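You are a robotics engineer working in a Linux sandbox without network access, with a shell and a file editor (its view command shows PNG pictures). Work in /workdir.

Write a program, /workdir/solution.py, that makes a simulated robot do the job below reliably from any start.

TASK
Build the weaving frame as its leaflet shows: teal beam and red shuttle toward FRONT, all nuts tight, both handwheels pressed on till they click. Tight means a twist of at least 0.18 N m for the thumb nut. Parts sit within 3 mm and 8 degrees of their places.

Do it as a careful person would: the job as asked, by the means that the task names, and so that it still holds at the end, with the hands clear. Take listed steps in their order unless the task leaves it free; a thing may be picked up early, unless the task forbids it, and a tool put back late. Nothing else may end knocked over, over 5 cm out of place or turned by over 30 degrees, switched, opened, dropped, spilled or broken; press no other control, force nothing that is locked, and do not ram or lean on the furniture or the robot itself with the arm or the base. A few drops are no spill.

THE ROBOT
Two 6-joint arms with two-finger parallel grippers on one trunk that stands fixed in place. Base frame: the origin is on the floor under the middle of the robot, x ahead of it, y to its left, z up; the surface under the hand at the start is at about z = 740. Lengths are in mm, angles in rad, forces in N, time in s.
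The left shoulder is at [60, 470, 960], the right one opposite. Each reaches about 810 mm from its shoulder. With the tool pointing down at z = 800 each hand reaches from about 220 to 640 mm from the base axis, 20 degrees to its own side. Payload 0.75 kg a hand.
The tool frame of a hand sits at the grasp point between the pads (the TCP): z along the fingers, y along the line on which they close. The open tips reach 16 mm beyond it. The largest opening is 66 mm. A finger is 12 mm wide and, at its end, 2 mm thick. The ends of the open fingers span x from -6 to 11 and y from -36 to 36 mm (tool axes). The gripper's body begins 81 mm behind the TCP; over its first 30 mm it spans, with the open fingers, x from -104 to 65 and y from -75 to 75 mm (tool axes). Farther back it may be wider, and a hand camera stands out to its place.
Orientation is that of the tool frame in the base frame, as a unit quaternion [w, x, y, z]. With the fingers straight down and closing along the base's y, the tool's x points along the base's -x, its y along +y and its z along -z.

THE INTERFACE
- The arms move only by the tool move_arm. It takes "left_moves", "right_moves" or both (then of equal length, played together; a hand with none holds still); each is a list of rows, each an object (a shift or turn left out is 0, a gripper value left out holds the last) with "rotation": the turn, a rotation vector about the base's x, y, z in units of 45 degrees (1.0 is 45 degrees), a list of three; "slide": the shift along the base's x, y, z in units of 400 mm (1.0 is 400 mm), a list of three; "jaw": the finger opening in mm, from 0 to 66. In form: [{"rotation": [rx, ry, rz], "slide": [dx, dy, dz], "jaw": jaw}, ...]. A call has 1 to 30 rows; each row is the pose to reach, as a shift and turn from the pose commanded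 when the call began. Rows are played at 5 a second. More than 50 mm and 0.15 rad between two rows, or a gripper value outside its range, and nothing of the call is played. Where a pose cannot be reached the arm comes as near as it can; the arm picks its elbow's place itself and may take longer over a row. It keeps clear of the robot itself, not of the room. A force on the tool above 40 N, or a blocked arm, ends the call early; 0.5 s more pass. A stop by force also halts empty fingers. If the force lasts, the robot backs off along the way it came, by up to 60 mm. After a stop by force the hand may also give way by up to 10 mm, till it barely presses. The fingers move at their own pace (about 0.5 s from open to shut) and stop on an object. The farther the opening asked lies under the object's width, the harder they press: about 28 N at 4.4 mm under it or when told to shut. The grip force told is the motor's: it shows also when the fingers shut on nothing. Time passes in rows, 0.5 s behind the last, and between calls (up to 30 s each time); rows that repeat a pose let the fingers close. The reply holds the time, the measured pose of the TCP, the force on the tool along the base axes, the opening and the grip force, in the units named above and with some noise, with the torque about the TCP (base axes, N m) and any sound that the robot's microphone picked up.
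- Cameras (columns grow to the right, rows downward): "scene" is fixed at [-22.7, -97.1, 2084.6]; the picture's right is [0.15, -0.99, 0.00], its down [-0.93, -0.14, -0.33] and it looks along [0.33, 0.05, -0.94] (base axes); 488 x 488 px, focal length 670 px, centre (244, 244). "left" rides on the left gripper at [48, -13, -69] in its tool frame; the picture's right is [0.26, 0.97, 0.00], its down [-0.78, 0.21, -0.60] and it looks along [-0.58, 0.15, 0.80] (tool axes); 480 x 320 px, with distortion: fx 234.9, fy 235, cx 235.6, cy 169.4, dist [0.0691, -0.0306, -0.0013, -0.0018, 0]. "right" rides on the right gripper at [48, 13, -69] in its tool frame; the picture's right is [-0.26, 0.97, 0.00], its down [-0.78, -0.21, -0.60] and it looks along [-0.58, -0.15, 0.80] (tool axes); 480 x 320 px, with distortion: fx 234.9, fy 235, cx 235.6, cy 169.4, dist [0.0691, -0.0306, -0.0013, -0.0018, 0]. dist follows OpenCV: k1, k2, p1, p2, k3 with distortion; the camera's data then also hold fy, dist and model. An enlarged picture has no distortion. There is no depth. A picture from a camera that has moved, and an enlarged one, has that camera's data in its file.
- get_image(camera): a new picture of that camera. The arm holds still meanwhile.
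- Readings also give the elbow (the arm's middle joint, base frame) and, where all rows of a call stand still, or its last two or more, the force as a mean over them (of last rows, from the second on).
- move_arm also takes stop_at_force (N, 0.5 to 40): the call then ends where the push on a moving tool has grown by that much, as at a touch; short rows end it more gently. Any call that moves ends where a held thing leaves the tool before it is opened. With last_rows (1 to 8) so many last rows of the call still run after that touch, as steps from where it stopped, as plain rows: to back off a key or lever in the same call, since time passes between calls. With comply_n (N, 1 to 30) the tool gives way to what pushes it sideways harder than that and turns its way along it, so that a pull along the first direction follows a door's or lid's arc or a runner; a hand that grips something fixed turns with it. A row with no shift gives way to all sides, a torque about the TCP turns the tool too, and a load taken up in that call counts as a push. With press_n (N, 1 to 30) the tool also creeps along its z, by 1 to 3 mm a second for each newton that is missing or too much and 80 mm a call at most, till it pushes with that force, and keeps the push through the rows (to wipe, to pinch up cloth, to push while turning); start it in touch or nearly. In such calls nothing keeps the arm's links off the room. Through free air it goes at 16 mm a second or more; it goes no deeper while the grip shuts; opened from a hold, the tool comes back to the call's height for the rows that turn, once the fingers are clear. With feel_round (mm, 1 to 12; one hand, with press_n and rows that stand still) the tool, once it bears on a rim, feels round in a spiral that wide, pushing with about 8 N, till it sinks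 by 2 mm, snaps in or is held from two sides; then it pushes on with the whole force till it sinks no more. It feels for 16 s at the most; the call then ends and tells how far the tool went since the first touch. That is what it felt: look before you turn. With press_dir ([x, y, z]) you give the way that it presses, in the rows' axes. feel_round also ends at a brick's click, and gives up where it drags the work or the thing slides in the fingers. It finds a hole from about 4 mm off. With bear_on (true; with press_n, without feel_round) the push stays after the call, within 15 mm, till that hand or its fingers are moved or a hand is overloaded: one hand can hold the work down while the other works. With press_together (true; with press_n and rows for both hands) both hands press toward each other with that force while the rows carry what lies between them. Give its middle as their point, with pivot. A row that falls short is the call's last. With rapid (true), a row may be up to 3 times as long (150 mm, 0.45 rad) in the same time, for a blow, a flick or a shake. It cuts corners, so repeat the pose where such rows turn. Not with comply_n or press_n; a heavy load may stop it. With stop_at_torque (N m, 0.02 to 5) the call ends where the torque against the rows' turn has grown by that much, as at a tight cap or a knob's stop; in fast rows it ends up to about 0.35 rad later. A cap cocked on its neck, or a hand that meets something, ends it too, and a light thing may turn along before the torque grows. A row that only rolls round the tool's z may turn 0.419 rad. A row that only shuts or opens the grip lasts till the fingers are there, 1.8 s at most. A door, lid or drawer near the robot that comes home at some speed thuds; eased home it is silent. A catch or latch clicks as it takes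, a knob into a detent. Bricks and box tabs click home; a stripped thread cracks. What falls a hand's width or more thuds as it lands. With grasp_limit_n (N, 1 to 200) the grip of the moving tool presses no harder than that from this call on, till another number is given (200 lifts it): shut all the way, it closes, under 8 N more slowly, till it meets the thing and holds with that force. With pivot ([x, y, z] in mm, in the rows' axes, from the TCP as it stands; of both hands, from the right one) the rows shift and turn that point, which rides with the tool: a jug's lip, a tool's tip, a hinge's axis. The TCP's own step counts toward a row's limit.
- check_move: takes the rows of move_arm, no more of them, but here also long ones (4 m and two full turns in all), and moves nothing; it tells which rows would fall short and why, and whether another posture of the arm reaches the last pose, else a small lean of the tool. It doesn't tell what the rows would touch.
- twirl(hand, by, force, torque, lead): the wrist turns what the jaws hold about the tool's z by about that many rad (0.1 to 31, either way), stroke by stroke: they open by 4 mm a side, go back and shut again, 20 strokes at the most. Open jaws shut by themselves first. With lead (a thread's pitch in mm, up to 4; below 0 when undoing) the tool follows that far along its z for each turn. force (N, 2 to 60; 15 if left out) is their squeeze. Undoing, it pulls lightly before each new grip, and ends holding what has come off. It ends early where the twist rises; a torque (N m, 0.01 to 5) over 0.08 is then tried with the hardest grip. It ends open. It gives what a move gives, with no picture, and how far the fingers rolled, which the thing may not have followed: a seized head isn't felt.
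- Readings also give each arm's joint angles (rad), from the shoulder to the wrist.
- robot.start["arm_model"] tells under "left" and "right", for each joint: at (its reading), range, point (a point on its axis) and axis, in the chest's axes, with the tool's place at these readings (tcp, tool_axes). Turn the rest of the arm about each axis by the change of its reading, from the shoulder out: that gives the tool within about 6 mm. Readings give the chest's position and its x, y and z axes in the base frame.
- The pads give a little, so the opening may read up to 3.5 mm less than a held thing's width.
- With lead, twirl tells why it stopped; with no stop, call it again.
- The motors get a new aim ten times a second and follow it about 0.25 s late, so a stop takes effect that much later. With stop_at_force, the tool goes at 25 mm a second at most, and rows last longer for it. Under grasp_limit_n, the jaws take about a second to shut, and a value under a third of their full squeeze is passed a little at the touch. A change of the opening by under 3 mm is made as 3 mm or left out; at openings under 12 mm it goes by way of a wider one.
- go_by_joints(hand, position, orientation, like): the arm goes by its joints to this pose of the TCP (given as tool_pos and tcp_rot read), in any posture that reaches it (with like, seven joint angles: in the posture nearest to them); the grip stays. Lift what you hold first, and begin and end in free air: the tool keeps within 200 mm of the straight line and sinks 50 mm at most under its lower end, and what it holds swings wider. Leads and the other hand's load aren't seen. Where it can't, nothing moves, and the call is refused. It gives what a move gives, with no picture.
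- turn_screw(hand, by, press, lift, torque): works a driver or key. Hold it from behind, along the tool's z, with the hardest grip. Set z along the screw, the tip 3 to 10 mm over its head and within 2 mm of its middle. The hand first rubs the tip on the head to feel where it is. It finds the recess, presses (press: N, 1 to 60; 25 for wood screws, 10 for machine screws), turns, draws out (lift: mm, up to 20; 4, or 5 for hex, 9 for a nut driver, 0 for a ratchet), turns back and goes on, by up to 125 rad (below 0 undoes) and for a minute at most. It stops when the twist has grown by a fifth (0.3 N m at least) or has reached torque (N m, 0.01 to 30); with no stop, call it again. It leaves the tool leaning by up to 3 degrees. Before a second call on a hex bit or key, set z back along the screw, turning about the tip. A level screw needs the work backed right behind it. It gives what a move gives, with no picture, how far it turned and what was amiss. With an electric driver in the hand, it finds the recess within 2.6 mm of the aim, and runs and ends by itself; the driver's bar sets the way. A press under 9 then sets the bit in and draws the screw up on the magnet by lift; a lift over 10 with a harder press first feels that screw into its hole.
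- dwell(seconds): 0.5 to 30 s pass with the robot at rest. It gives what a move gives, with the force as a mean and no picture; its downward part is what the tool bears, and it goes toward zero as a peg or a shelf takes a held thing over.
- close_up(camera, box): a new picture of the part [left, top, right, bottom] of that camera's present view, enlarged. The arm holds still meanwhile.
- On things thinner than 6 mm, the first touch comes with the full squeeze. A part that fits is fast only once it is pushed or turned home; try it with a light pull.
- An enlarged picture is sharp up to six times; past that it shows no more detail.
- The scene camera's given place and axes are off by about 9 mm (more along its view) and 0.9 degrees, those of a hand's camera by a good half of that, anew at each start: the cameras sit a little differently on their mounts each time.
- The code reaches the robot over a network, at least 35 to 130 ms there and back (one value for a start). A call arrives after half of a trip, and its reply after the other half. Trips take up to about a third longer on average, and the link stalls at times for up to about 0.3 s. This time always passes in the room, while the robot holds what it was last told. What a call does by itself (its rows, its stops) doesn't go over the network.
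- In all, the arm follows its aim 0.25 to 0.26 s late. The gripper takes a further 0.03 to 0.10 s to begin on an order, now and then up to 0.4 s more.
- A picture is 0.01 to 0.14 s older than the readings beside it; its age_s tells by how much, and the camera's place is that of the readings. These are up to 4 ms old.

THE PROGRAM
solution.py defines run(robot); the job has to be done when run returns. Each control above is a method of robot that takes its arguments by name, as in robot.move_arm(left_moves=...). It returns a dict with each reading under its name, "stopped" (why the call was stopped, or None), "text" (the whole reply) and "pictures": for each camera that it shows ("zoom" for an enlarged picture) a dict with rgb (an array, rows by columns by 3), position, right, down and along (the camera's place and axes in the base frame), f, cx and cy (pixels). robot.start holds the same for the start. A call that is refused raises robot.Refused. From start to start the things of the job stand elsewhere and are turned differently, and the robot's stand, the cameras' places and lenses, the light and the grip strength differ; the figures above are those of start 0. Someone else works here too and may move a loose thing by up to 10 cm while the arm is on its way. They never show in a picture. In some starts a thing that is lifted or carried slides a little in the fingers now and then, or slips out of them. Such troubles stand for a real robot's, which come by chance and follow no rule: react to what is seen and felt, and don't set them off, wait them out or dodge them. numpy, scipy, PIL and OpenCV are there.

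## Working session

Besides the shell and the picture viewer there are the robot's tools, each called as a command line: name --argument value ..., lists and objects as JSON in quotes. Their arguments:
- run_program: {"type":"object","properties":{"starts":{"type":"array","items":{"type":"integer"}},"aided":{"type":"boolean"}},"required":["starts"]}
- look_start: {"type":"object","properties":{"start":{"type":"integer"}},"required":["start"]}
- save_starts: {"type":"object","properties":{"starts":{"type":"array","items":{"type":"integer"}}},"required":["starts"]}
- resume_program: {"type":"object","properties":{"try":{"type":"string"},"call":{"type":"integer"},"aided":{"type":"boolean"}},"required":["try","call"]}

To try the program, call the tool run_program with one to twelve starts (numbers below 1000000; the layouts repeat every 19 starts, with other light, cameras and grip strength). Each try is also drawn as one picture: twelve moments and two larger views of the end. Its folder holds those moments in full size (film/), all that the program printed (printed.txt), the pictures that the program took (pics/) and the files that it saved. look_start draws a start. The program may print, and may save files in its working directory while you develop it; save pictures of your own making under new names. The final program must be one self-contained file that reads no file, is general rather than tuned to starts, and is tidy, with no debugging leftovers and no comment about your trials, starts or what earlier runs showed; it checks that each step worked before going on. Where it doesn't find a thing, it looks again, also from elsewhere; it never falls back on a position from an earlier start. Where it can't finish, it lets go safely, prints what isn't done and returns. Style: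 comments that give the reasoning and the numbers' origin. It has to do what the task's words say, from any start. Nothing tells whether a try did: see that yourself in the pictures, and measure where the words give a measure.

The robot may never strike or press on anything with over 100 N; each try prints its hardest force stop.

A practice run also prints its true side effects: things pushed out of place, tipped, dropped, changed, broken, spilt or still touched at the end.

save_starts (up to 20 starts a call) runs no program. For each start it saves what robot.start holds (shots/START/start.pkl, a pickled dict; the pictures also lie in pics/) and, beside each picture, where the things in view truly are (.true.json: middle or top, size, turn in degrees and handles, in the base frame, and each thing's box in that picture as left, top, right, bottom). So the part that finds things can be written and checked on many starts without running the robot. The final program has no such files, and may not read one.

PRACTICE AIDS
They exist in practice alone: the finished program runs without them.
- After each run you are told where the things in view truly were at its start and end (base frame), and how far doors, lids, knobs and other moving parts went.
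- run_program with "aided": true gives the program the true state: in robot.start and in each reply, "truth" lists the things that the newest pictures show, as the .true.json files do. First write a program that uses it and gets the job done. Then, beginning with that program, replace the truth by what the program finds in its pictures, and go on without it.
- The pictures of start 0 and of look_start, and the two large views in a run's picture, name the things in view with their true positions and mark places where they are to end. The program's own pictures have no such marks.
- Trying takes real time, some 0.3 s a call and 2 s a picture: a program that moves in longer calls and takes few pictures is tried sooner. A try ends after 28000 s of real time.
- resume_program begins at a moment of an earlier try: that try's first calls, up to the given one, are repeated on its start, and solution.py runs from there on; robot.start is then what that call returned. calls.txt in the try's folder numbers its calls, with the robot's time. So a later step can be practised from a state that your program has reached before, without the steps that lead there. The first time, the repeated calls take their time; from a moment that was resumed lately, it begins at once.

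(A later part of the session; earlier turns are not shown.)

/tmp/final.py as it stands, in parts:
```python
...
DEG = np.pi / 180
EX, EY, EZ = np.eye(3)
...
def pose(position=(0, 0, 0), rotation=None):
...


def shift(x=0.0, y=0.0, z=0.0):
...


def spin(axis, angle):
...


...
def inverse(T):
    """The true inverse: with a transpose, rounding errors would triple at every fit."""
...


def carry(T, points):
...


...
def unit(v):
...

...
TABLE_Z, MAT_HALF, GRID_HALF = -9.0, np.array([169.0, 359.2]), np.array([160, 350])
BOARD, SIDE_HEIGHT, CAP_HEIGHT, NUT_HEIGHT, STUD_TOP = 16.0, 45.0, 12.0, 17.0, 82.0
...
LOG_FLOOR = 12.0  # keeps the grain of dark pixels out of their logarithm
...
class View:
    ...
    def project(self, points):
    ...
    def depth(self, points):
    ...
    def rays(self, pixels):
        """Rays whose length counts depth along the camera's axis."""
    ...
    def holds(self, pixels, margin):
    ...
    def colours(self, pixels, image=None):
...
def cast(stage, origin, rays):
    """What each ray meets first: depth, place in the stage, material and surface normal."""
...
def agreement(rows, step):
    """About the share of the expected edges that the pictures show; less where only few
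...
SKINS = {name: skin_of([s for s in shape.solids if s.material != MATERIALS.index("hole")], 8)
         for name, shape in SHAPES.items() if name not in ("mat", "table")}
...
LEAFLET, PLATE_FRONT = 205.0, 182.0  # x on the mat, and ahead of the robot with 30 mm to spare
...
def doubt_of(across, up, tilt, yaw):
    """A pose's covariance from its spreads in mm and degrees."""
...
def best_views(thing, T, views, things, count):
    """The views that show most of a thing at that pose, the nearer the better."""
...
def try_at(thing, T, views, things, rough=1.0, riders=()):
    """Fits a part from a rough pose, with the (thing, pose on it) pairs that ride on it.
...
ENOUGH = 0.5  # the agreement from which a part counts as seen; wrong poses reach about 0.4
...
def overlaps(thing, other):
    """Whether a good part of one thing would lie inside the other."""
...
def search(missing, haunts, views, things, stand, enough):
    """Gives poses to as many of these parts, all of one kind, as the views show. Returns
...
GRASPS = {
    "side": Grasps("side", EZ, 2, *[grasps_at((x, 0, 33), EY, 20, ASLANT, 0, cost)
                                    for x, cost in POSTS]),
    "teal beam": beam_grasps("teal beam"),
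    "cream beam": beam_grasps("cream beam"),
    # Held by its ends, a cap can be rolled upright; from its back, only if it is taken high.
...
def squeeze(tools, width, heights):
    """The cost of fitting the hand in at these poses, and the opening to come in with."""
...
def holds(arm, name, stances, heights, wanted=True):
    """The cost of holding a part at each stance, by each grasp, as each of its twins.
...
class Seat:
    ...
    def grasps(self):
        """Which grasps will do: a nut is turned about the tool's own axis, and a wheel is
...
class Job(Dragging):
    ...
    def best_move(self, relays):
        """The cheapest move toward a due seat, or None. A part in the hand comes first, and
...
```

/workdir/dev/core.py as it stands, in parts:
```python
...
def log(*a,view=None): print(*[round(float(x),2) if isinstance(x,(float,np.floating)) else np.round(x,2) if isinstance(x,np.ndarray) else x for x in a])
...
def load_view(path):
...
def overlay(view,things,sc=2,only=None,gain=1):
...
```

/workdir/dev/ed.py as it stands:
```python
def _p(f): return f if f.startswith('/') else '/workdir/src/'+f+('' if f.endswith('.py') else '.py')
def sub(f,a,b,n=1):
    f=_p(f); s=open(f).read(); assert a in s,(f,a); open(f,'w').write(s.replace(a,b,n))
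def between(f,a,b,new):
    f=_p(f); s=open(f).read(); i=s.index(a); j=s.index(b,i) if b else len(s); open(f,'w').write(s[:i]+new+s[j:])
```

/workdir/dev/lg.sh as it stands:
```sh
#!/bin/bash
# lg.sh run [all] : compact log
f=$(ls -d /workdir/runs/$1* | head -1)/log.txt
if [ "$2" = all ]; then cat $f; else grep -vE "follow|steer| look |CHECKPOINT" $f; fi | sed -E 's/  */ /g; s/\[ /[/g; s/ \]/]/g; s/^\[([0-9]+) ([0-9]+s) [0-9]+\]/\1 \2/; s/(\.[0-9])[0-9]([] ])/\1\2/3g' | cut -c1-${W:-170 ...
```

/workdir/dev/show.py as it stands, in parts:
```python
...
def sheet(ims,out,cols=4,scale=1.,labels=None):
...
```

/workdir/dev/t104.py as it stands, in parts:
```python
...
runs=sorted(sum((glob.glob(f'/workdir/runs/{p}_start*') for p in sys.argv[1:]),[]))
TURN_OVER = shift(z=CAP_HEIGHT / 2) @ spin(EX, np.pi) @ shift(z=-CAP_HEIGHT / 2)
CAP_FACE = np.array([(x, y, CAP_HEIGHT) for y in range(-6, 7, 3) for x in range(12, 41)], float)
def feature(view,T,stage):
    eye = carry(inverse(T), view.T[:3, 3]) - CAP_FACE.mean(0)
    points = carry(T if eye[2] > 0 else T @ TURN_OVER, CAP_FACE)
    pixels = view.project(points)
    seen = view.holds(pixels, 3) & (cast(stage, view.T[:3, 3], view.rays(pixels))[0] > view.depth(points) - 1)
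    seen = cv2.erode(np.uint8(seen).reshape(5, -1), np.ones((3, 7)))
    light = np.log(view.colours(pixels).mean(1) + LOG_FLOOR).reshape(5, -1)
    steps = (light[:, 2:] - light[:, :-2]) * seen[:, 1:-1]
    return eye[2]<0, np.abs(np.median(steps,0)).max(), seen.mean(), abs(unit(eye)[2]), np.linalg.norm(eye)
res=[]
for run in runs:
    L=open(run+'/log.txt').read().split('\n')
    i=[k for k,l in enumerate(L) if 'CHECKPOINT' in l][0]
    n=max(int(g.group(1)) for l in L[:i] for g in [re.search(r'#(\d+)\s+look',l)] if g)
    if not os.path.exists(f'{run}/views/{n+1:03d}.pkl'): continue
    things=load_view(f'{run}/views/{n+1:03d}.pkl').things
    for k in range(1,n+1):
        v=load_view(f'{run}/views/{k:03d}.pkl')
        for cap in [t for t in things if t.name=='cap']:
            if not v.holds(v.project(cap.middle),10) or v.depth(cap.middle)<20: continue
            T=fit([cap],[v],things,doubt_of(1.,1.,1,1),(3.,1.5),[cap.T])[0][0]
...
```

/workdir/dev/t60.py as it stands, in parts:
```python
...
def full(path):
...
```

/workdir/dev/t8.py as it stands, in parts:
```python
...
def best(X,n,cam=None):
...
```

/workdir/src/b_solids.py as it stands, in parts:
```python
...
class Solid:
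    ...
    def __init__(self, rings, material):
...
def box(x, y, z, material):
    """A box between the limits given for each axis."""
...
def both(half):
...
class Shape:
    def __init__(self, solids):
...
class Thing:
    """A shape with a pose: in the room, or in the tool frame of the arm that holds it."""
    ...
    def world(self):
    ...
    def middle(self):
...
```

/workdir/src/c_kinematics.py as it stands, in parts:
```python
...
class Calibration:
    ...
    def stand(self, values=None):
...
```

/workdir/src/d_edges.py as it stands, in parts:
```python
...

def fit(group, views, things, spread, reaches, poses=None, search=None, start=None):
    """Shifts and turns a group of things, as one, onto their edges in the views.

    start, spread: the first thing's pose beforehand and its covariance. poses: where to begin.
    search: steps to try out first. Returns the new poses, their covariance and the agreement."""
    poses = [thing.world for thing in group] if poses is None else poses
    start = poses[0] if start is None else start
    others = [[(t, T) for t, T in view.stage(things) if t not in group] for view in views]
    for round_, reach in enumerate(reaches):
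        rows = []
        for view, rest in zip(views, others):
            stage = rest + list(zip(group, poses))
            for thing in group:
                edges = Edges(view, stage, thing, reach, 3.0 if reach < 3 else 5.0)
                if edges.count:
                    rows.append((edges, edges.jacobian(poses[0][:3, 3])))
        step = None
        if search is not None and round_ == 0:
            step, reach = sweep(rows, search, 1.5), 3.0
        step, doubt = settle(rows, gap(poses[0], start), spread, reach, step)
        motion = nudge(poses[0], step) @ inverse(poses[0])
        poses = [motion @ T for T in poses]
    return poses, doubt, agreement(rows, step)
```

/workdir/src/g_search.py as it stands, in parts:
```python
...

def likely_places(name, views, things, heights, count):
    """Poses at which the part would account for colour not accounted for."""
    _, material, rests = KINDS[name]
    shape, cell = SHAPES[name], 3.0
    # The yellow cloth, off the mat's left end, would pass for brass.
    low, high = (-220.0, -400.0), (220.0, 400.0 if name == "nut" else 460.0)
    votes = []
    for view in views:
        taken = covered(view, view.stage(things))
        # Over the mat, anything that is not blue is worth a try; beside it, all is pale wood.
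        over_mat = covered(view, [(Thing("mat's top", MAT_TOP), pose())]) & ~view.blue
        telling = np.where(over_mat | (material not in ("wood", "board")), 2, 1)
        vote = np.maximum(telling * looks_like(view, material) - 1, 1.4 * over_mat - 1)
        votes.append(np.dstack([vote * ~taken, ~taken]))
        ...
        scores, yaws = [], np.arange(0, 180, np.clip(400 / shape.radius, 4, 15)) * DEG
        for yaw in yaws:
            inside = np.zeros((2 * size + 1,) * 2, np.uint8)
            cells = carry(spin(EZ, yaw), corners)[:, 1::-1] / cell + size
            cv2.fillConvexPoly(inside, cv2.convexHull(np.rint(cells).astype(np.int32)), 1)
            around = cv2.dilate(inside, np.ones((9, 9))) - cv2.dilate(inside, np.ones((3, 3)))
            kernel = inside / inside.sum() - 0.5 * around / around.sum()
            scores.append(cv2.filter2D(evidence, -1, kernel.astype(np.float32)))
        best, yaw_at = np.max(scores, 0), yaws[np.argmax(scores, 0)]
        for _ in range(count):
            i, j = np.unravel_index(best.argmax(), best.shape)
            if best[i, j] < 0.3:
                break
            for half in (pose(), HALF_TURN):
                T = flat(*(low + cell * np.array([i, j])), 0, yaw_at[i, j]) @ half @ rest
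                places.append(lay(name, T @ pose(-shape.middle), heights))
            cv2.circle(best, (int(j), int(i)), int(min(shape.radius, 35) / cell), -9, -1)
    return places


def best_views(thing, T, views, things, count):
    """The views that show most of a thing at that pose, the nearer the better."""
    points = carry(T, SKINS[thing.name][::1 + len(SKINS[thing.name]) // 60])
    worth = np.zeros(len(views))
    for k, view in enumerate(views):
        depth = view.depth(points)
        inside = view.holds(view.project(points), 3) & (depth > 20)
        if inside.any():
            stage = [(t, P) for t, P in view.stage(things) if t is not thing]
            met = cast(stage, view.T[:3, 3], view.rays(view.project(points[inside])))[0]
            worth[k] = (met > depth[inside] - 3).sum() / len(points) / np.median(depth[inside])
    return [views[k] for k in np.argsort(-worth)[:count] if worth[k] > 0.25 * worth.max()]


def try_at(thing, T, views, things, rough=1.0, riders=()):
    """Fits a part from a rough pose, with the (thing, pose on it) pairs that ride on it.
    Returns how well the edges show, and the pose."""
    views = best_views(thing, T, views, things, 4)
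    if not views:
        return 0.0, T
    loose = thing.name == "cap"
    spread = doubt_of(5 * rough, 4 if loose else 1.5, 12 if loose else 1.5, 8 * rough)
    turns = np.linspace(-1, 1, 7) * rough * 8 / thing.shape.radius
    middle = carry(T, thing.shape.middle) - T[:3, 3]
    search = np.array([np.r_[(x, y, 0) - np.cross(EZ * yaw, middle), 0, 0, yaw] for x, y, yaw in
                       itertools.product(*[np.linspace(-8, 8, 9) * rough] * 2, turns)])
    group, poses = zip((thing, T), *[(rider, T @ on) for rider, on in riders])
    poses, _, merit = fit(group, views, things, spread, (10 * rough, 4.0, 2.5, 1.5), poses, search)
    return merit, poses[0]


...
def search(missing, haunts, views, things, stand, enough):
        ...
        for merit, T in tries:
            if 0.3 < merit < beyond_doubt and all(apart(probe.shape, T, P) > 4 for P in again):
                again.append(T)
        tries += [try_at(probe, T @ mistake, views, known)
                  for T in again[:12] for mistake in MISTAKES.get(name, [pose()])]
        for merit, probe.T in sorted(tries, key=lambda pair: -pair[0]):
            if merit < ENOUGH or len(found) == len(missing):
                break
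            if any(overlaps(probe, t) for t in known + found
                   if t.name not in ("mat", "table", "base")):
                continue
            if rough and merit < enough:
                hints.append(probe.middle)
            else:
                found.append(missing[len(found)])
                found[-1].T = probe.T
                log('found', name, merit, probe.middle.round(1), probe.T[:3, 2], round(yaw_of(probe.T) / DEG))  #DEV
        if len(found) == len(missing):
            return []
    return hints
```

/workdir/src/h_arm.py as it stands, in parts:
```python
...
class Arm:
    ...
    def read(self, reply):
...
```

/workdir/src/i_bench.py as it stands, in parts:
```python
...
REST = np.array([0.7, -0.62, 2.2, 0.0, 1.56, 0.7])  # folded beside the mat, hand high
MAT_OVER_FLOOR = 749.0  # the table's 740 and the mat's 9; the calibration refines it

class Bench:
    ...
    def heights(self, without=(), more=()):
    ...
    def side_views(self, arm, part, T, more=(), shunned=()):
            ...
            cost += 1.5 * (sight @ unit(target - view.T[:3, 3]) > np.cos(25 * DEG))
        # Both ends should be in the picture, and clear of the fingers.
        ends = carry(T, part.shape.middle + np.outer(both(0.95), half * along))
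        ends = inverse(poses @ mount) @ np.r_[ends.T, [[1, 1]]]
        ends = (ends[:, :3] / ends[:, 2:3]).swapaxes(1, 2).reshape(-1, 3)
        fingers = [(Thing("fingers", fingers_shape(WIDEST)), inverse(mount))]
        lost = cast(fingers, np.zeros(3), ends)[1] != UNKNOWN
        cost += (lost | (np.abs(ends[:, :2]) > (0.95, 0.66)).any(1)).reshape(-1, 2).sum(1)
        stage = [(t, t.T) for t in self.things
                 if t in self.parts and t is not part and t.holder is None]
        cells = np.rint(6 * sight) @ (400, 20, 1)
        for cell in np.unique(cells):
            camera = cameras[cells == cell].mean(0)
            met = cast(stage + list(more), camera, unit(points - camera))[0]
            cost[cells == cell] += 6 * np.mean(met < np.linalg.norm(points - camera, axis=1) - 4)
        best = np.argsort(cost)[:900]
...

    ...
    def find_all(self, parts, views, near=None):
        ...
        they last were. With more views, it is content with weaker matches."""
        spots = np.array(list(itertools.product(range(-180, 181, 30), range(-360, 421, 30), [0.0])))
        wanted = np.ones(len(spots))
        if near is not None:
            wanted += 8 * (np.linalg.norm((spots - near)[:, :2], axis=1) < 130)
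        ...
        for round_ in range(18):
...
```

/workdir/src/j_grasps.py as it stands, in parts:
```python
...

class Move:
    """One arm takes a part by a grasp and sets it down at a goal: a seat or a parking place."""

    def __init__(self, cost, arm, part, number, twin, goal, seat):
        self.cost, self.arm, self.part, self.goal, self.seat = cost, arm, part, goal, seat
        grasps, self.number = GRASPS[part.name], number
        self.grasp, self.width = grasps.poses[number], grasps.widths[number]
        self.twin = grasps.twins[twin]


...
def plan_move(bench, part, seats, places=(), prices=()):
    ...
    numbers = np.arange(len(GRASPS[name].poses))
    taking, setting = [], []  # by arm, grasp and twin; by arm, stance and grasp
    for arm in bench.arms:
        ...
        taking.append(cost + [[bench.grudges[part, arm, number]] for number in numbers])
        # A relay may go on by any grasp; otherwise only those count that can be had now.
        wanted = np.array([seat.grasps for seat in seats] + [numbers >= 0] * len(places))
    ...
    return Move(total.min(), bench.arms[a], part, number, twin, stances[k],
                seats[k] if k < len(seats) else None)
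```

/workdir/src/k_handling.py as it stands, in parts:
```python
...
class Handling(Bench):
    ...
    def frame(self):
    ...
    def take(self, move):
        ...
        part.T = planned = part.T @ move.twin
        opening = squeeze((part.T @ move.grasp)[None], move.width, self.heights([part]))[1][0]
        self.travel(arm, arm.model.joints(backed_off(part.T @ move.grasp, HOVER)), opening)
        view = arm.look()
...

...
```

View /workdir/pics/a.png

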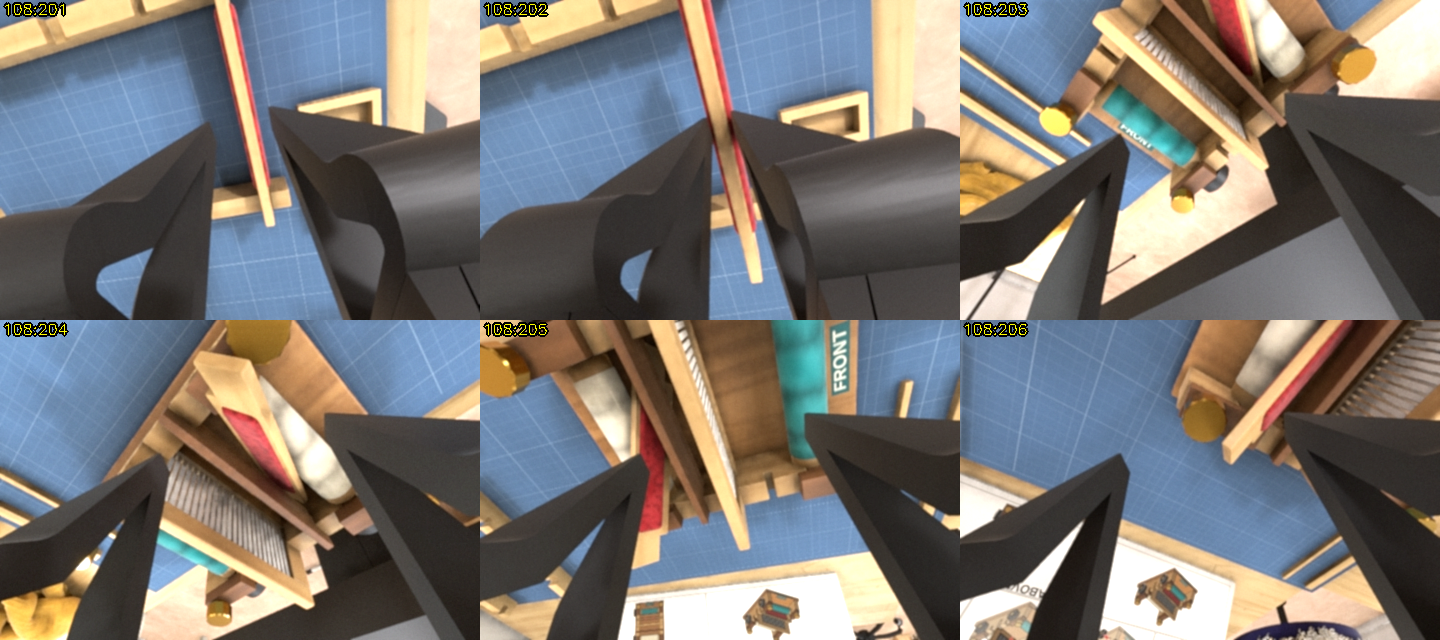

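```bash
cd /workdir/dev; cp -r ../src src_bak7; cat > /tmp/x.py <<'EOF'
from ed import *
sub('d_edges','''def fit(group, views,''','''TURN_OVER = shift(z=CAP_HEIGHT / 2) @ spin(EX, np.pi) @ shift(z=-CAP_HEIGHT / 2)
CAP_FACE = np.array([(x, y, CAP_HEIGHT) for y in range(-6, 7, 3) for x in range(16, 41)], float)


def wrong_way_up(T, views, stages):
    """A cap's outline is much the same either way up. But along its plain face the brightness
    changes by under 0.1 in 2 mm, and by 0.25 or more at its tongue. Returns the share of the
    views that speak against the cap's pose, out of those that can tell."""
    verdicts = []
    for view, stage in zip(views, stages):
        eye = carry(inverse(T), view.T[:3, 3]) - CAP_FACE.mean(0)
        points = carry(T if eye[2] > 0 else T @ TURN_OVER, CAP_FACE)
        pixels = view.project(points)
        if abs(unit(eye)[2]) > 0.5 and np.linalg.norm(eye) < 350 and view.holds(pixels, 3).all() and (
                cast(stage, view.T[:3, 3], view.rays(pixels))[0] > view.depth(points) - 1).all():
            light = np.log(view.colours(pixels).mean(1) + LOG_FLOOR).reshape(5, -1)
            step = np.abs(np.median(light[:, 2:] - light[:, :-2], 0)).max()
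            verdicts.append(step > 0.24 if eye[2] > 0 else step < 0.12)
    return sum(verdicts) / max(len(verdicts), 1)


def fit(group, views,''')
sub('d_edges','''    return poses, doubt, agreement(rows, step)''','''    merit = agreement(rows, step)
    if group[0].name == "cap" and merit > 0.3:
        merit -= 0.5 * wrong_way_up(poses[0], views, others)
    return poses, doubt, merit''')
EOF
PYTHONPATH=. python /tmp/x.py; cat > t105.py <<'EOF'
# false alarms of wrong_way_up over all views of caps that were believed in
from core import *
runs=sorted(sum((glob.glob(f'/workdir/runs/{p}_start*') for p in sys.argv[1:]),[]))
n=0
for run in runs:
    bad=[]
    for f in sorted(glob.glob(run+'/views/*.pkl'))[24:]:
        v=load_view(f)
        for cap,T in v.stage(v.things):
            if cap.name!='cap' or not v.holds(v.project(carry(T,cap.shape.middle)),10): continue
            n+=1
            if wrong_way_up(T,[v],[[(t,P) for t,P in v.stage(v.things) if t is not cap]]):
                v2=load_view(f); v2.riders=[(a,b) for a,b in v.riders if a is not cap]
                P,_,m=fit([cap],[v2],[t for t in v.things if t is not cap],doubt_of(1.5,1.5,1.5,1.5),(6.,3.,1.5),[T])
                w=wrong_way_up(P[0],[v],[[(t,P) for t,P in v.stage(v.things) if t is not cap]])
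                if w: bad.append((f[-7:-4],round(float(m+.5),2)))
    print(run[-12:],n,bad,flush=True)
EOF
time python t105.py 064 062
```

```text
/062_start88 247 []
/062_start89 507 []
/062_start90 751 []
/062_start91 1015 [('126', 0.57)]
/062_start92 1320 [('169', 0.5)]
/062_start93 1538 []
/062_start94 1776 []
/062_start95 2036 []
/062_start96 2312 []
/062_start97 2574 []
/062_start98 2927 [('151', 0.39)]
/062_start99 3127 []
064_start100 3349 [('109', 0.47), ('110', 0.52), ('191', 0.46), ('192', 0.42), ('221', 0.51), ('222', 0.45), ('237', 0.47), ('238', 0.53)]
064_start101 3613 []
064_start102 3845 []
064_start103 4175 []
064_start104 4459 []
064_start105 4677 [('025', 0.39), ('073', 0.74), ('074', 0.69), ('075', 0.7), ('076', 0.8), ('077', 0.64), ('080', 0.63), ('096', 0.49), ('098', 0.42), ('100', 0.48), ('151', 0.56), ('155', 0.56), ('159', 0.48), ('185', 0.55), ('186', 0.59), ('187', 0.53)]
064_start106 4987 []
064_start107 5280 [('143', 0.58), ('144', 0.6)]
064_start108 5909 [('204', 0.42), ('224', 0.45), ('236', 0.46), ('238', 0.35), ('245', 0.43), ('259', 0.39), ('266', 0.42), ('287', 0.37), ('298', 0.43), ('307', 0.34), ('328', 0.36), ('337', 0.3), ('362', 0.69), ('387', 0.35), ('398', 0.34), ('405', 0.44), ('408', 0.38), ('429', 0.44)]
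064_start109 6306 [('136', 0.53)]
064_start110 6560 [('175', 0.69)]
064_start111 6793 []
real	0m51.296s
user	0m46.917s
sys	0m3.706s
```

```bash
cd /workdir/dev; cat > t106.py <<'EOF'
from core import *
run='/workdir/runs/064_start105'
V=[load_view(f'{run}/views/{k:03d}.pkl') for k in range(1,26)]
things=V[24].things; cap=[t for t in things if t.name=='cap' and t.middle[2]>30][0]
vs=best_views(cap,cap.T,V[:24],things,4); print([V.index(v)+1 for v in vs])
ims=[overlay(v,things,sc=1.5,only=['cap']) for v in vs]
sheet(ims,'/workdir/pics/a.png',cols=2)
EOF
python t106.py; W=150 ./lg.sh 064_start100 | grep -E "found cap|TROUBLE" | head -20; grep -h "found cap" ../runs/06[0-4]_start*/log.txt | sed 's/[][]/ /g' | awk '{ if ($9>20 || $7>215 || $8>430) print $6,$7,$8,$9,$10,$11,$12}' | head -40
```

```text
[1]
45 60s found cap 1.11 [195.8 281.6 0.2] [0.94 0.3 -0.0] 110
45 60s found cap 0.99 [123.8 370.6 1.2] [0.03 0.2 0.9] 177
45 60s found cap 0.91 [-102. 378.3 4.] [0.15 0.3 0.9] -91
45 60s found cap 0.87 [0.2 352.2 9.7] [0. 0.11 0.9] 42
62 115s found cap 1.08 [195.8 281.5 0.4] [0.94 0.3 -0.0] 111
62 115s found cap 0.98 [123.6 370.7 1.4] [0.02 0.2 0.9] 176
62 115s found cap 0.97 [0.1 352.4 9.5] [-0. 0.09 1.] 42
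62 115s found cap 0.91 [-100.8 379.2 2.7] [-0.02 0.3 0.9] -90
496 640s TROUBLE the cap is not where it was 
501 649s TROUBLE the left arm was held up on its way 
509 665s TROUBLE the cap is not where it was 
552 829s found cap 0.52 [-94.5 -423.8 -8.4] [0.02 -0.2 0.9] -2
562 891s TROUBLE not to be found: cap 
571 910s found cap 0.68 [-207.5 13.7 0.9] [1. -0. -0.1] -90
593 971s found cap 0.61 [-210.7 -293.5 1.7] [1. -0. 0.05] -92
597 983s TROUBLE no free way for the right arm 
628 1067s found cap 0.7 [-208.7 344.6 1.6] [1. -0.01 0.04] -92
656 1217s TROUBLE not to be found: cap 
685 1291s found cap 0.68 [-208.9 332.7 3.4] [1. 0. 0.03] -95
697 1347s found cap 0.72 [-210.4 -362.5 1.9] [1. -0. 0.05] 92
0.8 -179. 456.5 44.8 0.69 -0.39 0.61
```

View /workdir/pics/a.png

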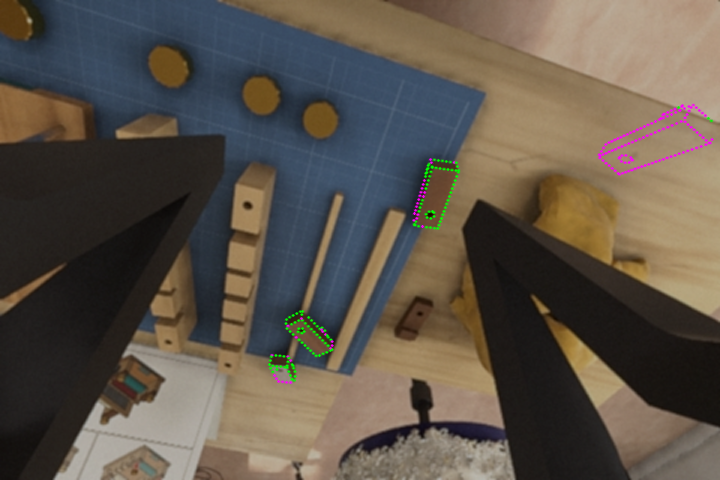

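```bash
cd /workdir/dev; cat > /tmp/x.py <<'EOF'
from ed import *
sub('g_search','''    low, high = (-220.0, -400.0), (220.0, 400.0 if name == "nut" else 460.0)''',
'''    low, high = (-220.0, -430.0), (340.0, 400.0 if name == "nut" else 520.0)''')
sub('g_search','''        best, yaw_at = np.max(scores, 0), yaws[np.argmax(scores, 0)]
''','''        best, yaw_at = np.max(scores, 0), yaws[np.argmax(scores, 0)]
        best[~on_table(low + cell * np.stack(np.indices(best.shape), -1))] = 0
''')
sub('g_search','''def likely_places(''','''def on_table(places):
    """Whether a part can lie at these places: behind the table's edge, and not under the leaflet."""
    return (places[..., 0] > -198) & ((places[..., 0] < LEAFLET + 15) | (np.abs(places[..., 1]) > 220))


def likely_places(''')
sub('g_search','''            if any(overlaps(probe, t) for t in known + found
                   if t.name not in ("mat", "table", "base")):
                continue
''','''            others = [t for t in known + found if t.name not in ("mat", "table", "base")]
            # A fit may have strayed along the line of sight; then other views give it the lie.
            if (not on_table(probe.middle) or any(overlaps(probe, t) for t in others)
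                    or try_at(probe, probe.T, views, known)[0] < 0.8 * ENOUGH):
                continue
''')
sub('i_bench','''        spots = np.array(list(itertools.product(range(-180, 181, 30), range(-360, 421, 30), [0.0])))
        wanted = np.ones(len(spots))
''','''        spots = np.array(list(itertools.product(range(-180, 301, 30), range(-390, 481, 30), [0.0])))
        spots = spots[on_table(spots)]
        wanted = np.where((np.abs(spots[:, :2] - (0, 30)) < (190, 400)).all(1), 1, 0.2)
''')
sub('i_bench','''        stage = [(t, t.T) for t in self.things
                 if t in self.parts and t is not part and t.holder is None]
''','''        stage = [(Thing("cloth", CLOTH), pose())] + [
            (t, t.T) for t in self.things if t in self.parts and t is not part and t.holder is None]
''')
sub('i_bench','''MAT_OVER_FLOOR =''','''CLOTH = Shape([box(both(130), (440, 620), (TABLE_Z, 65), "table")])  # where it may hide a part
MAT_OVER_FLOOR =''')
EOF
PYTHONPATH=. python /tmp/x.py; cat t97.py | head -40; sed -n 1,60p ../src/c_kinematics.py
```

```text
# dry run of the whole plan from the first complete checkpoint
from t94 import *
import t94, core
def quiet(*a,**k): pass
Job.make_way.__globals__['log']=quiet
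for d in sys.argv[1:]:
    d='/workdir/runs/'+d
    for c in sorted(int(os.path.basename(f)[:-4]) for f in glob.glob(d+'/state/*.pkl')):
        b=full(f'{d}/state/{c}.pkl'); t=time.time()
        if all(p.T is not None for p in b.parts): break
    print(d[-11:],dry(b,None,70),len(b.due),f'[{time.time()-t:.0f}s]',flush=True)

# ======================================================================================
# The arms' geometry, from robot.start["arm_model"] and the cameras' data.
# ======================================================================================

SHOULDER = np.array([60.0, 470.0, 960.0])  # the left one; the right is its mirror image
UPPER_ARM, FOREARM, HAND = np.array([60.0, 0.0, 300.0]), 300.0, 199.8
CAMERA_AT = np.array([47.8, -13.0, -69.3])  # left camera in its tool frame
CAMERA_AXES = np.array([[0.2563, 0.9666, 0], [-0.7753, 0.2055, -0.5972], [-0.5772, 0.153, 0.8021]])


def hinge(axis, angles):
    """Turns about the y (1) or z (2) axis, one matrix for each angle."""
    a, b = (axis + 1) % 3, (axis + 2) % 3
    T = np.tile(np.eye(4), np.shape(angles) + (1, 1))
    T[..., a, a] = T[..., b, b] = np.cos(angles)
    T[..., b, a], T[..., a, b] = np.sin(angles), -np.sin(angles)
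    return T


def links(side, q):
    """Shoulder, elbow, wrist and tool poses in the robot's frame; side is 1 for left."""
    shoulder = pose(SHOULDER * (1, side, 1)) @ hinge(2, -side * q[..., 0]) @ hinge(1, q[..., 1])
    elbow = shoulder @ pose(UPPER_ARM) @ hinge(1, q[..., 2])
    wrist = elbow @ shift(z=FOREARM) @ hinge(2, -side * q[..., 3]) @ hinge(1, q[..., 4])
    return shoulder, elbow, wrist, wrist @ hinge(2, -side * q[..., 5]) @ shift(z=HAND)


def joints_for(side, T):
    """Joint angles, elbow up, for tool poses in the robot's frame. A pose that is too far
    away gives a nearly straight arm."""
    w = T[..., :3, 3] - T[..., :3, 2] * HAND - SHOULDER * (1, side, 1)
    heading, out = np.arctan2(w[..., 1], w[..., 0]), np.hypot(w[..., 0], w[..., 1])
    upper, crank = np.linalg.norm(UPPER_ARM), np.arctan2(UPPER_ARM[0], UPPER_ARM[2])
    cosine = ((w ** 2).sum(-1) - upper ** 2 - FOREARM ** 2) / (2 * upper * FOREARM)
    bend = np.arccos(np.clip(cosine, -1, 0.99))
    lift = (np.arctan2(out, w[..., 2]) - crank
            - np.arctan2(FOREARM * np.sin(bend), upper + FOREARM * np.cos(bend)))
    M = hinge(1, -lift - bend - crank) @ hinge(2, -heading) @ T
    return np.stack([-side * heading, lift, bend + crank,
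                     -side * np.arctan2(M[..., 1, 2], M[..., 0, 2]),
                     np.arccos(np.clip(M[..., 2, 2], -1, 1)),
                     -side * np.arctan2(M[..., 2, 1], -M[..., 2, 0])], -1)


def nominal_mount(side):
    axes = CAMERA_AXES * (1, side, 1) * np.array([[side], [1], [1]])
    return pose(CAMERA_AT * (1, side, 1), Rotation.from_matrix(axes.T).as_matrix())


class Calibration:
    """Where an arm's tool truly is, in the mat's frame, for given joint readings.

    Unknown are a zero error for each joint, the sag of three joints under the arm's
    weight, the robot's place by the mat and the camera's seat on the gripper. They are
    fitted anew to all camera poses that have been measured on the mat's grid."""

    SPREAD = np.r_[[0.04] * 6, [0.01] * 3, 30, 30, 4, 0.004, 0.004, 0.04, [0.4] * 3, [0.004] * 3]

    def __init__(self, side, stand):
```

```bash
cd /workdir/dev; cat t60.py | head -30; cat > t107.py <<'EOF'
from t94 import *
run='/workdir/runs/064_start100'
print(sorted(int(os.path.basename(f)[:-4]) for f in glob.glob(run+'/state/*.pkl'))[:20])
b=full(run+'/state/509.pkl')
import re
L=open(run+'/log.txt').read().split('\n')
ns=[int(g.group(2)) for l in L for g in [re.search(r'^\[(\d+) .*#(\d+)\s+look',l)] if g and 490<int(g.group(1))<552]
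V=[load_view(f'{run}/views/{k:03d}.pkl') for k in ns]
cap=[p for p in b.loose if p.name=='cap'][0]; cap.T=None
print(ns)
for k in (3,5,8,len(V)):
    t=time.time(); h=search([cap],[],V[:k],b.things,b.arms[0].model.stand(),0.6); print(k,h,cap.T is not None,time.time()-t)
    if cap.T is not None: break
pickle.dump(cap.T,open('/tmp/cap100.pkl','wb'))
m=b.best_move(False) or b.best_move(True)
print(m and (m.cost,m.arm.name,m.grasp[:3,2],m.width,m.seat), b.arms[0].shoulder)
sheet([overlay(v,b.things,sc=1,only=['cap']) for v in V[:6]],'/workdir/pics/a.png',cols=3)
EOF
python t107.py
```

```text
from off import *
import off
def full(path):
    b=load_full(path,Job); d=pickle.load(open(path,'rb'))
    for p,s in zip(b.parts,d['parts']):
        for k,v in s.items():
            if k not in('holder','seat'): setattr(p,k,v)
    for s,f in zip(b.seats,d['done']): s.done=f
    for s,f in zip(b.seats,d['tried']): s.tried=f
    b.surveyed=True
    for a in b.arms: a.opening=38 if a.load else 66
    return b
if __name__=='__main__':
  for run,c in (('47',973),('48',1001),('56',1266)):
    b=full(f'/workdir/runs/049_start{run}/state/{c}.pkl')
    m=b.best_move(False); arm=m.arm; wheel=m.part; seat=m.seat
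    goal,op=b.best_twin(arm,b.base.T@seat.T)
    place=twin_like('wheel',b.base.T@shift(y=-24)@seat.T,goal); T=place@inverse(wheel.T)
    q=arm.model.joints(T); H=b.heights()
    print(run,b.base.T[:3,3],yaw_of(b.base.T)/DEG,'q',q,'spare',arm.spare(q),arm.reaches(goal@inverse(wheel.T)),'room',H.room(T[None],arm.outline()),H.room(T[None],BODY_SKIN),arm.q, T[:3,3])
[62, 94, 123, 163, 207, 252, 296, 340, 358, 381, 410, 440, 463, 493, 496, 501, 506, 509, 562, 597]
[80, 81, 82, 83, 84, 85, 86, 87, 88, 89, 90, 91, 92, 93, 94, 95, 96, 97, 98, 99, 100]
found cap 0.69 [-192.7 -149.7   10.2] [ 0.67 -0.06 -0.74] -151
3 [] True 4.689905881881714
None [-413.25860045  450.38325484  211.02670919]
```

View /workdir/pics/a.png

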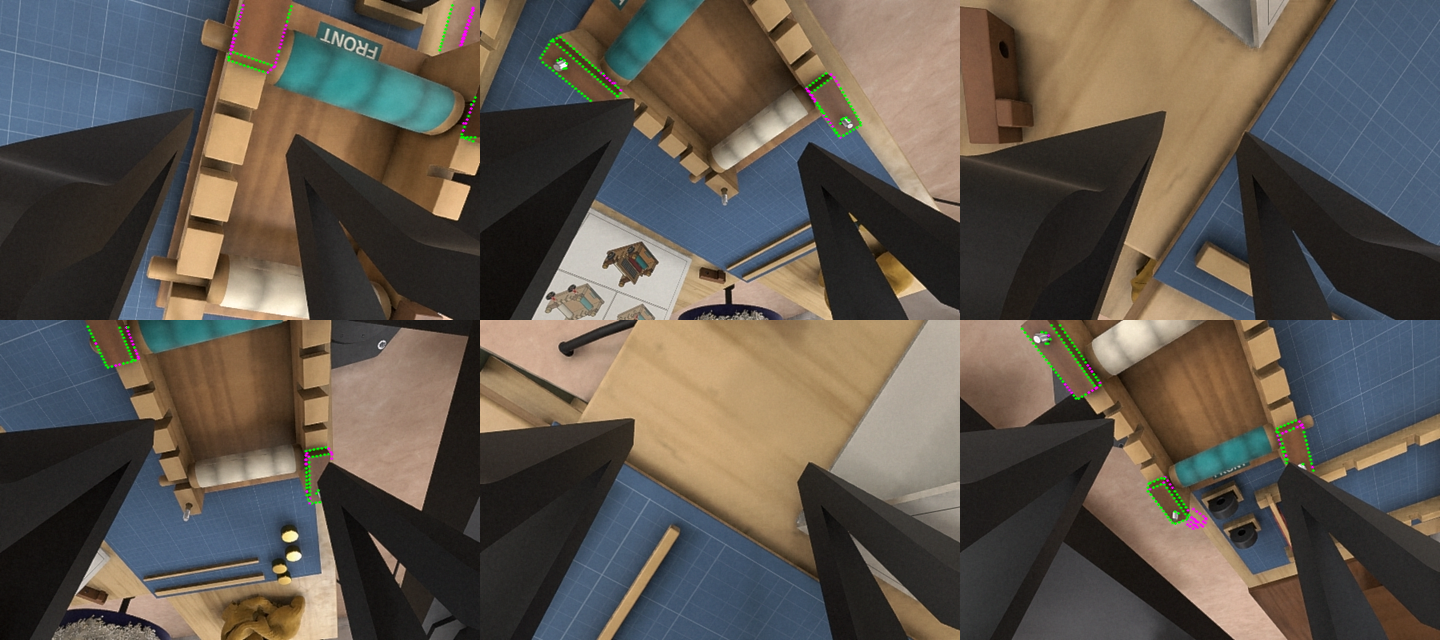

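```bash
cd /workdir/dev; cat > /tmp/x.py <<'EOF'
from ed import *
between('g_search','def best_views(','def try_at(','''def exposure(thing, T, views, things):
    """Which of a thing's points, at that pose, each view has a free sight of."""
    points = carry(T, SKINS[thing.name][::1 + len(SKINS[thing.name]) // 60])
    free = np.zeros((len(views), len(points)), bool)
    for view, row in zip(views, free):
        depth, pixels = view.depth(points), view.project(points)
        inside = view.holds(pixels, 3) & (depth > 20)
        if inside.any():
            stage = [(t, P) for t, P in view.stage(things) if t is not thing]
            row[inside] = cast(stage, view.T[:3, 3], view.rays(pixels[inside]))[0] > depth[inside] - 3
    return free


def best_views(thing, T, views, things, count):
    """The views that show most of a thing at that pose, the nearer the better."""
    worth = exposure(thing, T, views, things).mean(1) / [
        max(view.depth(carry(T, thing.shape.middle)), 60) for view in views]
    return [views[k] for k in np.argsort(-worth)[:count] if worth[k] > 0.25 * worth.max()]


''')
sub('g_search','''            if rough and merit < enough:
''','''            # A sliver at a picture's border fits nearly anything.
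            shown = exposure(probe, probe.T, views, known).any(0).mean()
            if rough and merit * min(shown / 0.7, 1) < enough:
''')
EOF
PYTHONPATH=. python /tmp/x.py; sed -n 1,12p ed.py; python t107.py
```

```text
def _p(f): return f if f.startswith('/') else '/workdir/src/'+f+('' if f.endswith('.py') else '.py')
def sub(f,a,b,n=1):
    f=_p(f); s=open(f).read(); assert a in s,(f,a); open(f,'w').write(s.replace(a,b,n))
def between(f,a,b,new):
    f=_p(f); s=open(f).read(); i=s.index(a); j=s.index(b,i) if b else len(s); open(f,'w').write(s[:i]+new+s[j:])
[62, 94, 123, 163, 207, 252, 296, 340, 358, 381, 410, 440, 463, 493, 496, 501, 506, 509, 562, 597]
[80, 81, 82, 83, 84, 85, 86, 87, 88, 89, 90, 91, 92, 93, 94, 95, 96, 97, 98, 99, 100]
3 [array([-192.70376777, -149.72930164,   10.16005966])] False 4.912107706069946
found cap 1.01 [285.5 308.2   0.1] [0.84 0.54 0.  ] 123
5 [] True 2.913923501968384
None [-413.25860045  450.38325484  211.02670919]
```

```bash
cd /workdir/dev; for r in 060_start84 061_start87 049_start43 057_start74 049_start40; do echo == $r; n=$(W=200 ./lg.sh $r all | grep -n "left the tool" | head -1 | cut -d: -f1); W=130 ./lg.sh $r all | tail -n +$((n-3)) | grep -E "left the|TROUBLE|found|MOVE|END|gripped" | head -7; done
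```

```text
== 060_start84
1155 1809s gripped 4.4 6
1156 1810s >> 'stopped in row 5 (left hand): the held thing left the tool; the commanded pose is now the measured one' stopped in 
1157 1810s TROUBLE the shuttle does not show in the hand 
1164 1819s found shuttle 0.79 [-84. 42.8 64.] [-0.02 -0.0 1.] -18
1164 1819s MOVE shuttle left 4.7 to [-30. 0.] lean [0. 0. -1.]
1171 1826s gripped 4.8 6
1220 1894s END True []
== 061_start87
625 818s gripped 4.8 6
626 820s >> 'stopped in row 5 (right hand): the held thing left the tool; the commanded pose is now the measured one' stopped in r
633 838s TROUBLE the shed stick does not show in the hand 
644 861s found shed stick 0.91 [-26.5 -247. 24.6] [-0. -0.01 1.] -1
644 861s MOVE shed stick right 4.85 to [30. 0.] lean [0. -0.26 -0.9]
651 871s gripped 4.8 6
735 994s TROUBLE the shed stick does not sit in its place 
== 049_start43
283 548s TROUBLE the frame is not to be found
287 561s >> 'stopped in row 13 (left hand): the held thing left the tool; the commanded pose is now the measured one' stopped in r
288 564s END False ['side', 'teal beam', 'cream beam', 'cap', 'cap', 'cap', 'cap', 'nut', 'nut', 'nut', 'nut', 'wheel', 'wheel', '
== 057_start74
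53 96s gripped 19.2 20
54 98s >> 'stopped in row 5 (left hand): the held thing left the tool; the commanded pose is now the measured one' stopped in row 
70 114s TROUBLE the side does not show in the hand 
79 133s found side 0.91 [37. 156.7 22.] [-0. -0. 1.] 0
79 133s MOVE side left 2.89 to [0. 70.] lean [-0.26 0. -0.9]
92 158s gripped 19.4 20
114 180s MOVE nut right 2.18 to [-119.23 -311.6 0.0] lean [0.2 0. -0.9]
== 049_start40
479 603s >> 'stopped in row 1 (left hand): the held thing left the tool; the commanded pose is now the measured one' stopped in ro
479 603s TROUBLE the left arm was held up on its way
490 625s found cap 0.88 [119.2 233.4 7.6] [-0.14 -0.0 0.9] 31
490 625s MOVE cap left 4.61 to [-85.55 7.6 22.0] lean [-0.2 0. -0.9]
498 636s gripped 18.9 20
507 647s MOVE cap right 2.91 to [95. -70.] lean [-0.26 0. -0.9]
514 660s gripped 18.9 20
```

```bash
cd /workdir/dev; cat > /tmp/x.py <<'EOF'
from ed import *
sub('j_grasps','''    def __init__(self, cost, arm, part, number, twin, goal, seat):
        self.cost, self.arm, self.part, self.goal, self.seat = cost, arm, part, goal, seat
        grasps, self.number = GRASPS[part.name], number
        self.grasp, self.width = grasps.poses[number], grasps.widths[number]
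''','''    def __init__(self, cost, arm, part, number, twin, goal, seat, skew):
        self.cost, self.arm, self.part, self.goal, self.seat = cost, arm, part, goal, seat
        grasps, self.number, self.skew = GRASPS[part.name], number, skew
        self.grasp, self.width = skewed(part, skew) @ grasps.poses[number], grasps.widths[number]
''')
sub('j_grasps','''class Move:''','''def skewed(part, angle):
    """A turn about the upright through a part's middle, in the part's own frame."""
    return pose(part.shape.middle) @ spin(part.world[2, :3], angle) @ pose(-part.shape.middle)


class Move:''')
between('j_grasps','''    taking, setting = [], []  # by arm''','''        # A relay may go on''','''    # A cap that cannot be had otherwise is taken askew: across it, the fingers turn it as they shut.
    for skew in np.array([0, 25, -25]) * DEG:
        costs = [holds(arm, name, [part.world @ skewed(part, skew)], heights,
                       (GRASPS[name].widths <= 20) | (skew == 0) if arm.load is part.holder is None
                       else False)[0] for arm in bench.arms]
        if name != "cap" or part.holder is not None or np.isfinite(costs).any():
            break
    taking, setting = [], []  # by arm, grasp and twin; by arm, stance and grasp
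    for arm, cost in zip(bench.arms, costs):
        if part.holder is arm:
            cost[part.grasp] = 0
        taking.append(cost + [[bench.grudges[part, arm, number]] for number in numbers])
''')
sub('j_grasps','''                seats[k] if k < len(seats) else None)''','''                seats[k] if k < len(seats) else None, skew)''')
sub('k_handling','''        opening = squeeze((part.T @ move.grasp)[None], move.width, self.heights([part]))[1][0]
''','''        opening = max(squeeze((part.T @ move.grasp)[None], width, self.heights([part]))[1][0]
                      for width in (move.width, move.width + 30 * abs(move.skew)))
''')
EOF
PYTHONPATH=. python /tmp/x.py; grep -n "Move(" ../src/*.py; python t107.py | tail -2; W=150 ./lg.sh 064_start103 all | awk '$1>=1020' | grep -A75 "MOVE shed" | grep -v -E "follow|steer|odd|CHECK|measure base" | head -75
```

```text
../src/j_grasps.py:278:    return Move(total.min(), bench.arms[a], part, number, twin, stances[k],
5 [] True 2.6465208530426025
None [-413.25860045  450.38325484  211.02670919]
1225 1771s MOVE shed stick right 3.99 to [30. 0.] lean [0. -0.26 -0.9]
1229 1782s #171 look right True [-0.1 0.7 -0.5 -3.2 0.3 1.8] 3 0.56
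1229 1782s measure shed stick 1 tries 0 0.96 [0.1 1.09 0.3 4.9 17.7 0.1]
1234 1787s reached [-0.95 0.53 -0.3]
1235 1788s gripped 4.7 6
1237 1789s #172 look right True [-0.4 0.6 -0.5 -3.9 0.4 1.2] 3 0.55
1237 1789s measure shed stick 1 tries 0 0.87 [1.19 1.1 1.0 61.3 -3.1 -11.5]
1239 1800s watch 52
1241 1806s #173 look left True [-0.4 -0.1 -0.2 0.6 0.2 -0.9] 2 0.55
1242 1806s #174 look right True [-0. -0.5 0.2 1.8 -0.5 0.9] 3 0.56
1242 1806s measure shed stick 1 tries 12 0.35 [-0.58 0.6 -1.3 28.4 -8.2 0.3]
1242 1806s ends [np.float64(0.56), np.float64(0.54), np.float64(0.38), np.float64(0.52), np.float64(0.38)] [1.98 -0.58 -0.4 -25.0 -75.9 5.2]
1242 1806s peck 0 height 33.25 False [-1.21 0.8 -33.2 -0.4 -3.5 5.5]
1243 1808s lagging [3.08 3.56 4.4 15.9 -12.1 -1.0] [0.9 0.7 1.2 0.1 0.9 -0.4]
1253 1817s lowered 14.1 of 15.5 owed 2.42 [1.14 0.9 -14.1 13.3 -0.2 0.5] [-3. -2.6 1.4]
1254 1817s #175 look left True [-0. -0.1 -0.1 -0.5 0.8 0.7] 1 0.55
1255 1817s #176 look right True [0.2 -0.3 0.6 2.5 -0.5 0.6] 6 0.56
1255 1817s measure shed stick 1 tries 12 0.5 [0.89 -0.11 -0.6 -17.6 0.3 13.1]
1255 1817s ends [np.float64(0.73), np.float64(0.7), np.float64(0.74), np.float64(0.69), np.float64(0.76)] [-2.44 -9.03 -0.3 -14.9 -58.2 -17.2]
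1255 1817s peck 1 height 9.81 True [-2.49 -1.6 -9.8 32.2 1.0 -26.1]
1256 1820s lagging [-1.96 -3.35 -3.6 -13.0 10.2 -2.3] [0.9 0.7 1.1 0.1 0.9 -0.3]
1271 1832s lowered 15.92 of 15.5 owed 10.62 [-0.2 -0.8 -15.9 -0.1 -2.4 -1.2] [-1.0 0.3 3.1]
1272 1832s #177 look left True [-0. 0.1 -0.2 -1.3 1.3 0.8] 1 0.55
1273 1832s #178 look right True [-0.1 -0.3 -0.1 1.4 -0.4 1.2] 1 0.56
1273 1832s measure shed stick 1 tries 12 0.53 [1.93 2.4 -4.6 79.9 -34.7 34.9]
1273 1832s ends [np.float64(0.73), np.float64(0.7), np.float64(0.75), np.float64(0.68), np.float64(0.76)] [-2.09 -8.92 -1.2 -12.0 -82.3 -31.2]
1273 1832s peck 2 height 7.55 True [-2.45 -6.9 -7.5 -80.4 27.0 -20.2]
--
1396 1991s MOVE shed stick left 4.67 to [30. 0.] lean [0. 0. -1.]
1399 1998s #188 look left True [0. -0.8 -0. -0.6 0.1 -5.7] 16 0.54
1399 1998s measure shed stick 1 tries 9 0.69 [4.74 -1.5 0.2 43.1 135.2 -35.0]
1399 1998s TROUBLE the shed stick lies otherwise than planned for 
1403 2003s #189 look left False [0. 0. 0. 0. 0. 0.] False 0.54
1403 2003s frame 0.73 [0.03 -0.8 1.7 -4.0 2.1 -7.6]
1405 2005s #190 look left False [0. 0. 0. 0. 0. 0.] False 0.54
1405 2005s measure shed stick 1 tries 6 0.57 [-0.71 0.2 0.0 -22.2 -64.0 15.1]
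1405 2005s MOVE shed stick left 3.5 to [30. 0.] lean [0. 0. -1.]
1407 2006s #191 look left True [0.4 -0.4 0.4 0.6 -0.3 1.5] 4 0.54
1407 2006s measure shed stick 1 tries 12 0.44 [-2.92 1.0 0.0 -19.4 -50.4 -18.3]
1407 2006s TROUBLE the shed stick is not where it was 
1411 2011s #192 look left False [0. 0. 0. 0. 0. 0.] False 0.54
1411 2011s frame 0.74 [-0.26 -0.7 0.4 -2.2 1.9 0.2]
1413 2013s #193 look left False [0. 0. 0. 0. 0. 0.] False 0.54
1413 2013s found shed stick 0.7 [-31.2 -12. 58.7] [0.19 0.28 0.9] -18
1413 2013s TROUBLE no way to bring the shed stick to its place 
1417 2048s lagging [0.97 5.05 -7.3 31.5 13.4 -1.9] [1.0 0.6 0.9 0.0 1.5 2.0]
1419 2049s #194 look left False [0. 0. 0. 0. 0. 0.] False 0.54
1419 2049s frame 0.7 [0.29 -0.16 0.4 -1.5 1.5 1.8]
1421 2051s #195 look left False [0. 0. 0. 0. 0. 0.] False 0.54
1421 2051s found shed stick 0.71 [-13.8 -17.6 58.6] [0.04 0.3 0.9] -18
1421 2051s MOVE shed stick left 4.55 to [30. 0.] lean [0. 0. -1.]
1423 2054s #196 look left True [0.2 -0.3 0.1 1.2 -0. 0.8] 1 0.54
1423 2054s measure shed stick 1 tries 12 0.37 [11.12 -2.8 0.1 -3.5 -9.2 49.9]
1423 2054s TROUBLE the shed stick is not where it was 
1427 2059s #197 look left False [0. 0. 0. 0. 0. 0.] False 0.54
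1427 2059s frame 0.79 [-0.14 -0.0 0.6 0.4 0.7 -1.4]
1429 2062s #198 look left False [0. 0. 0. 0. 0. 0.] False 0.54
1432 2070s #199 look right True [-0.2 -0.5 -0.1 -0.5 -0.1 0.7] 2 0.55
1432 2070s found shed stick 0.58 [-16.7 0.4 68.6] [0.06 0.1 0.9] -18
1432 2070s MOVE shed stick left 4.1 to [30. 0.] lean [0. 0. -1.]
1435 2079s #200 look left True [0.1 0.4 0.1 0.1 1.7 0.6] 1 0.54
1435 2079s measure shed stick 1 tries 12 0.45 [-1.52 0.1 -0.5 26.6 71.9 -19.4]
1435 2079s TROUBLE the shed stick is not where it was 
1439 2083s #201 look left False [0. 0. 0. 0. 0. 0.] False 0.54
1439 2083s frame 0.77 [-0.39 0.6 0.2 0.7 -1.4 3.3]
1441 2085s #202 look left False [0. 0. 0. 0. 0. 0.] False 0.54
1441 2085s found shed stick 0.63 [-2.7 18.5 58.7] [-0.14 -0.2 0.9] -17
1441 2085s MOVE shed stick left 4.29 to [30. 0.] lean [0. 0. -1.]
1444 2094s #203 look left True [-0. -0. -0.6 0.1 -1.7 0.8] 2 0.54
1444 2094s measure shed stick 1 tries 12 0.38 [10.85 -3.3 0.0 -5.6 -18.7 6.3]
1444 2094s TROUBLE the shed stick is not where it was 
1448 2099s #204 look left False [0. 0. 0. 0. 0. 0.] False 0.54
1448 2099s frame 0.73 [-0.26 -1.4 0.5 -3.7 2.7 -1.7]
1450 2101s #205 look left False [0. 0. 0. 0. 0. 0.] False 0.54
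1450 2101s found shed stick 0.69 [-29.5 -13. 58.7] [0.18 0.2 0.9] -18
```

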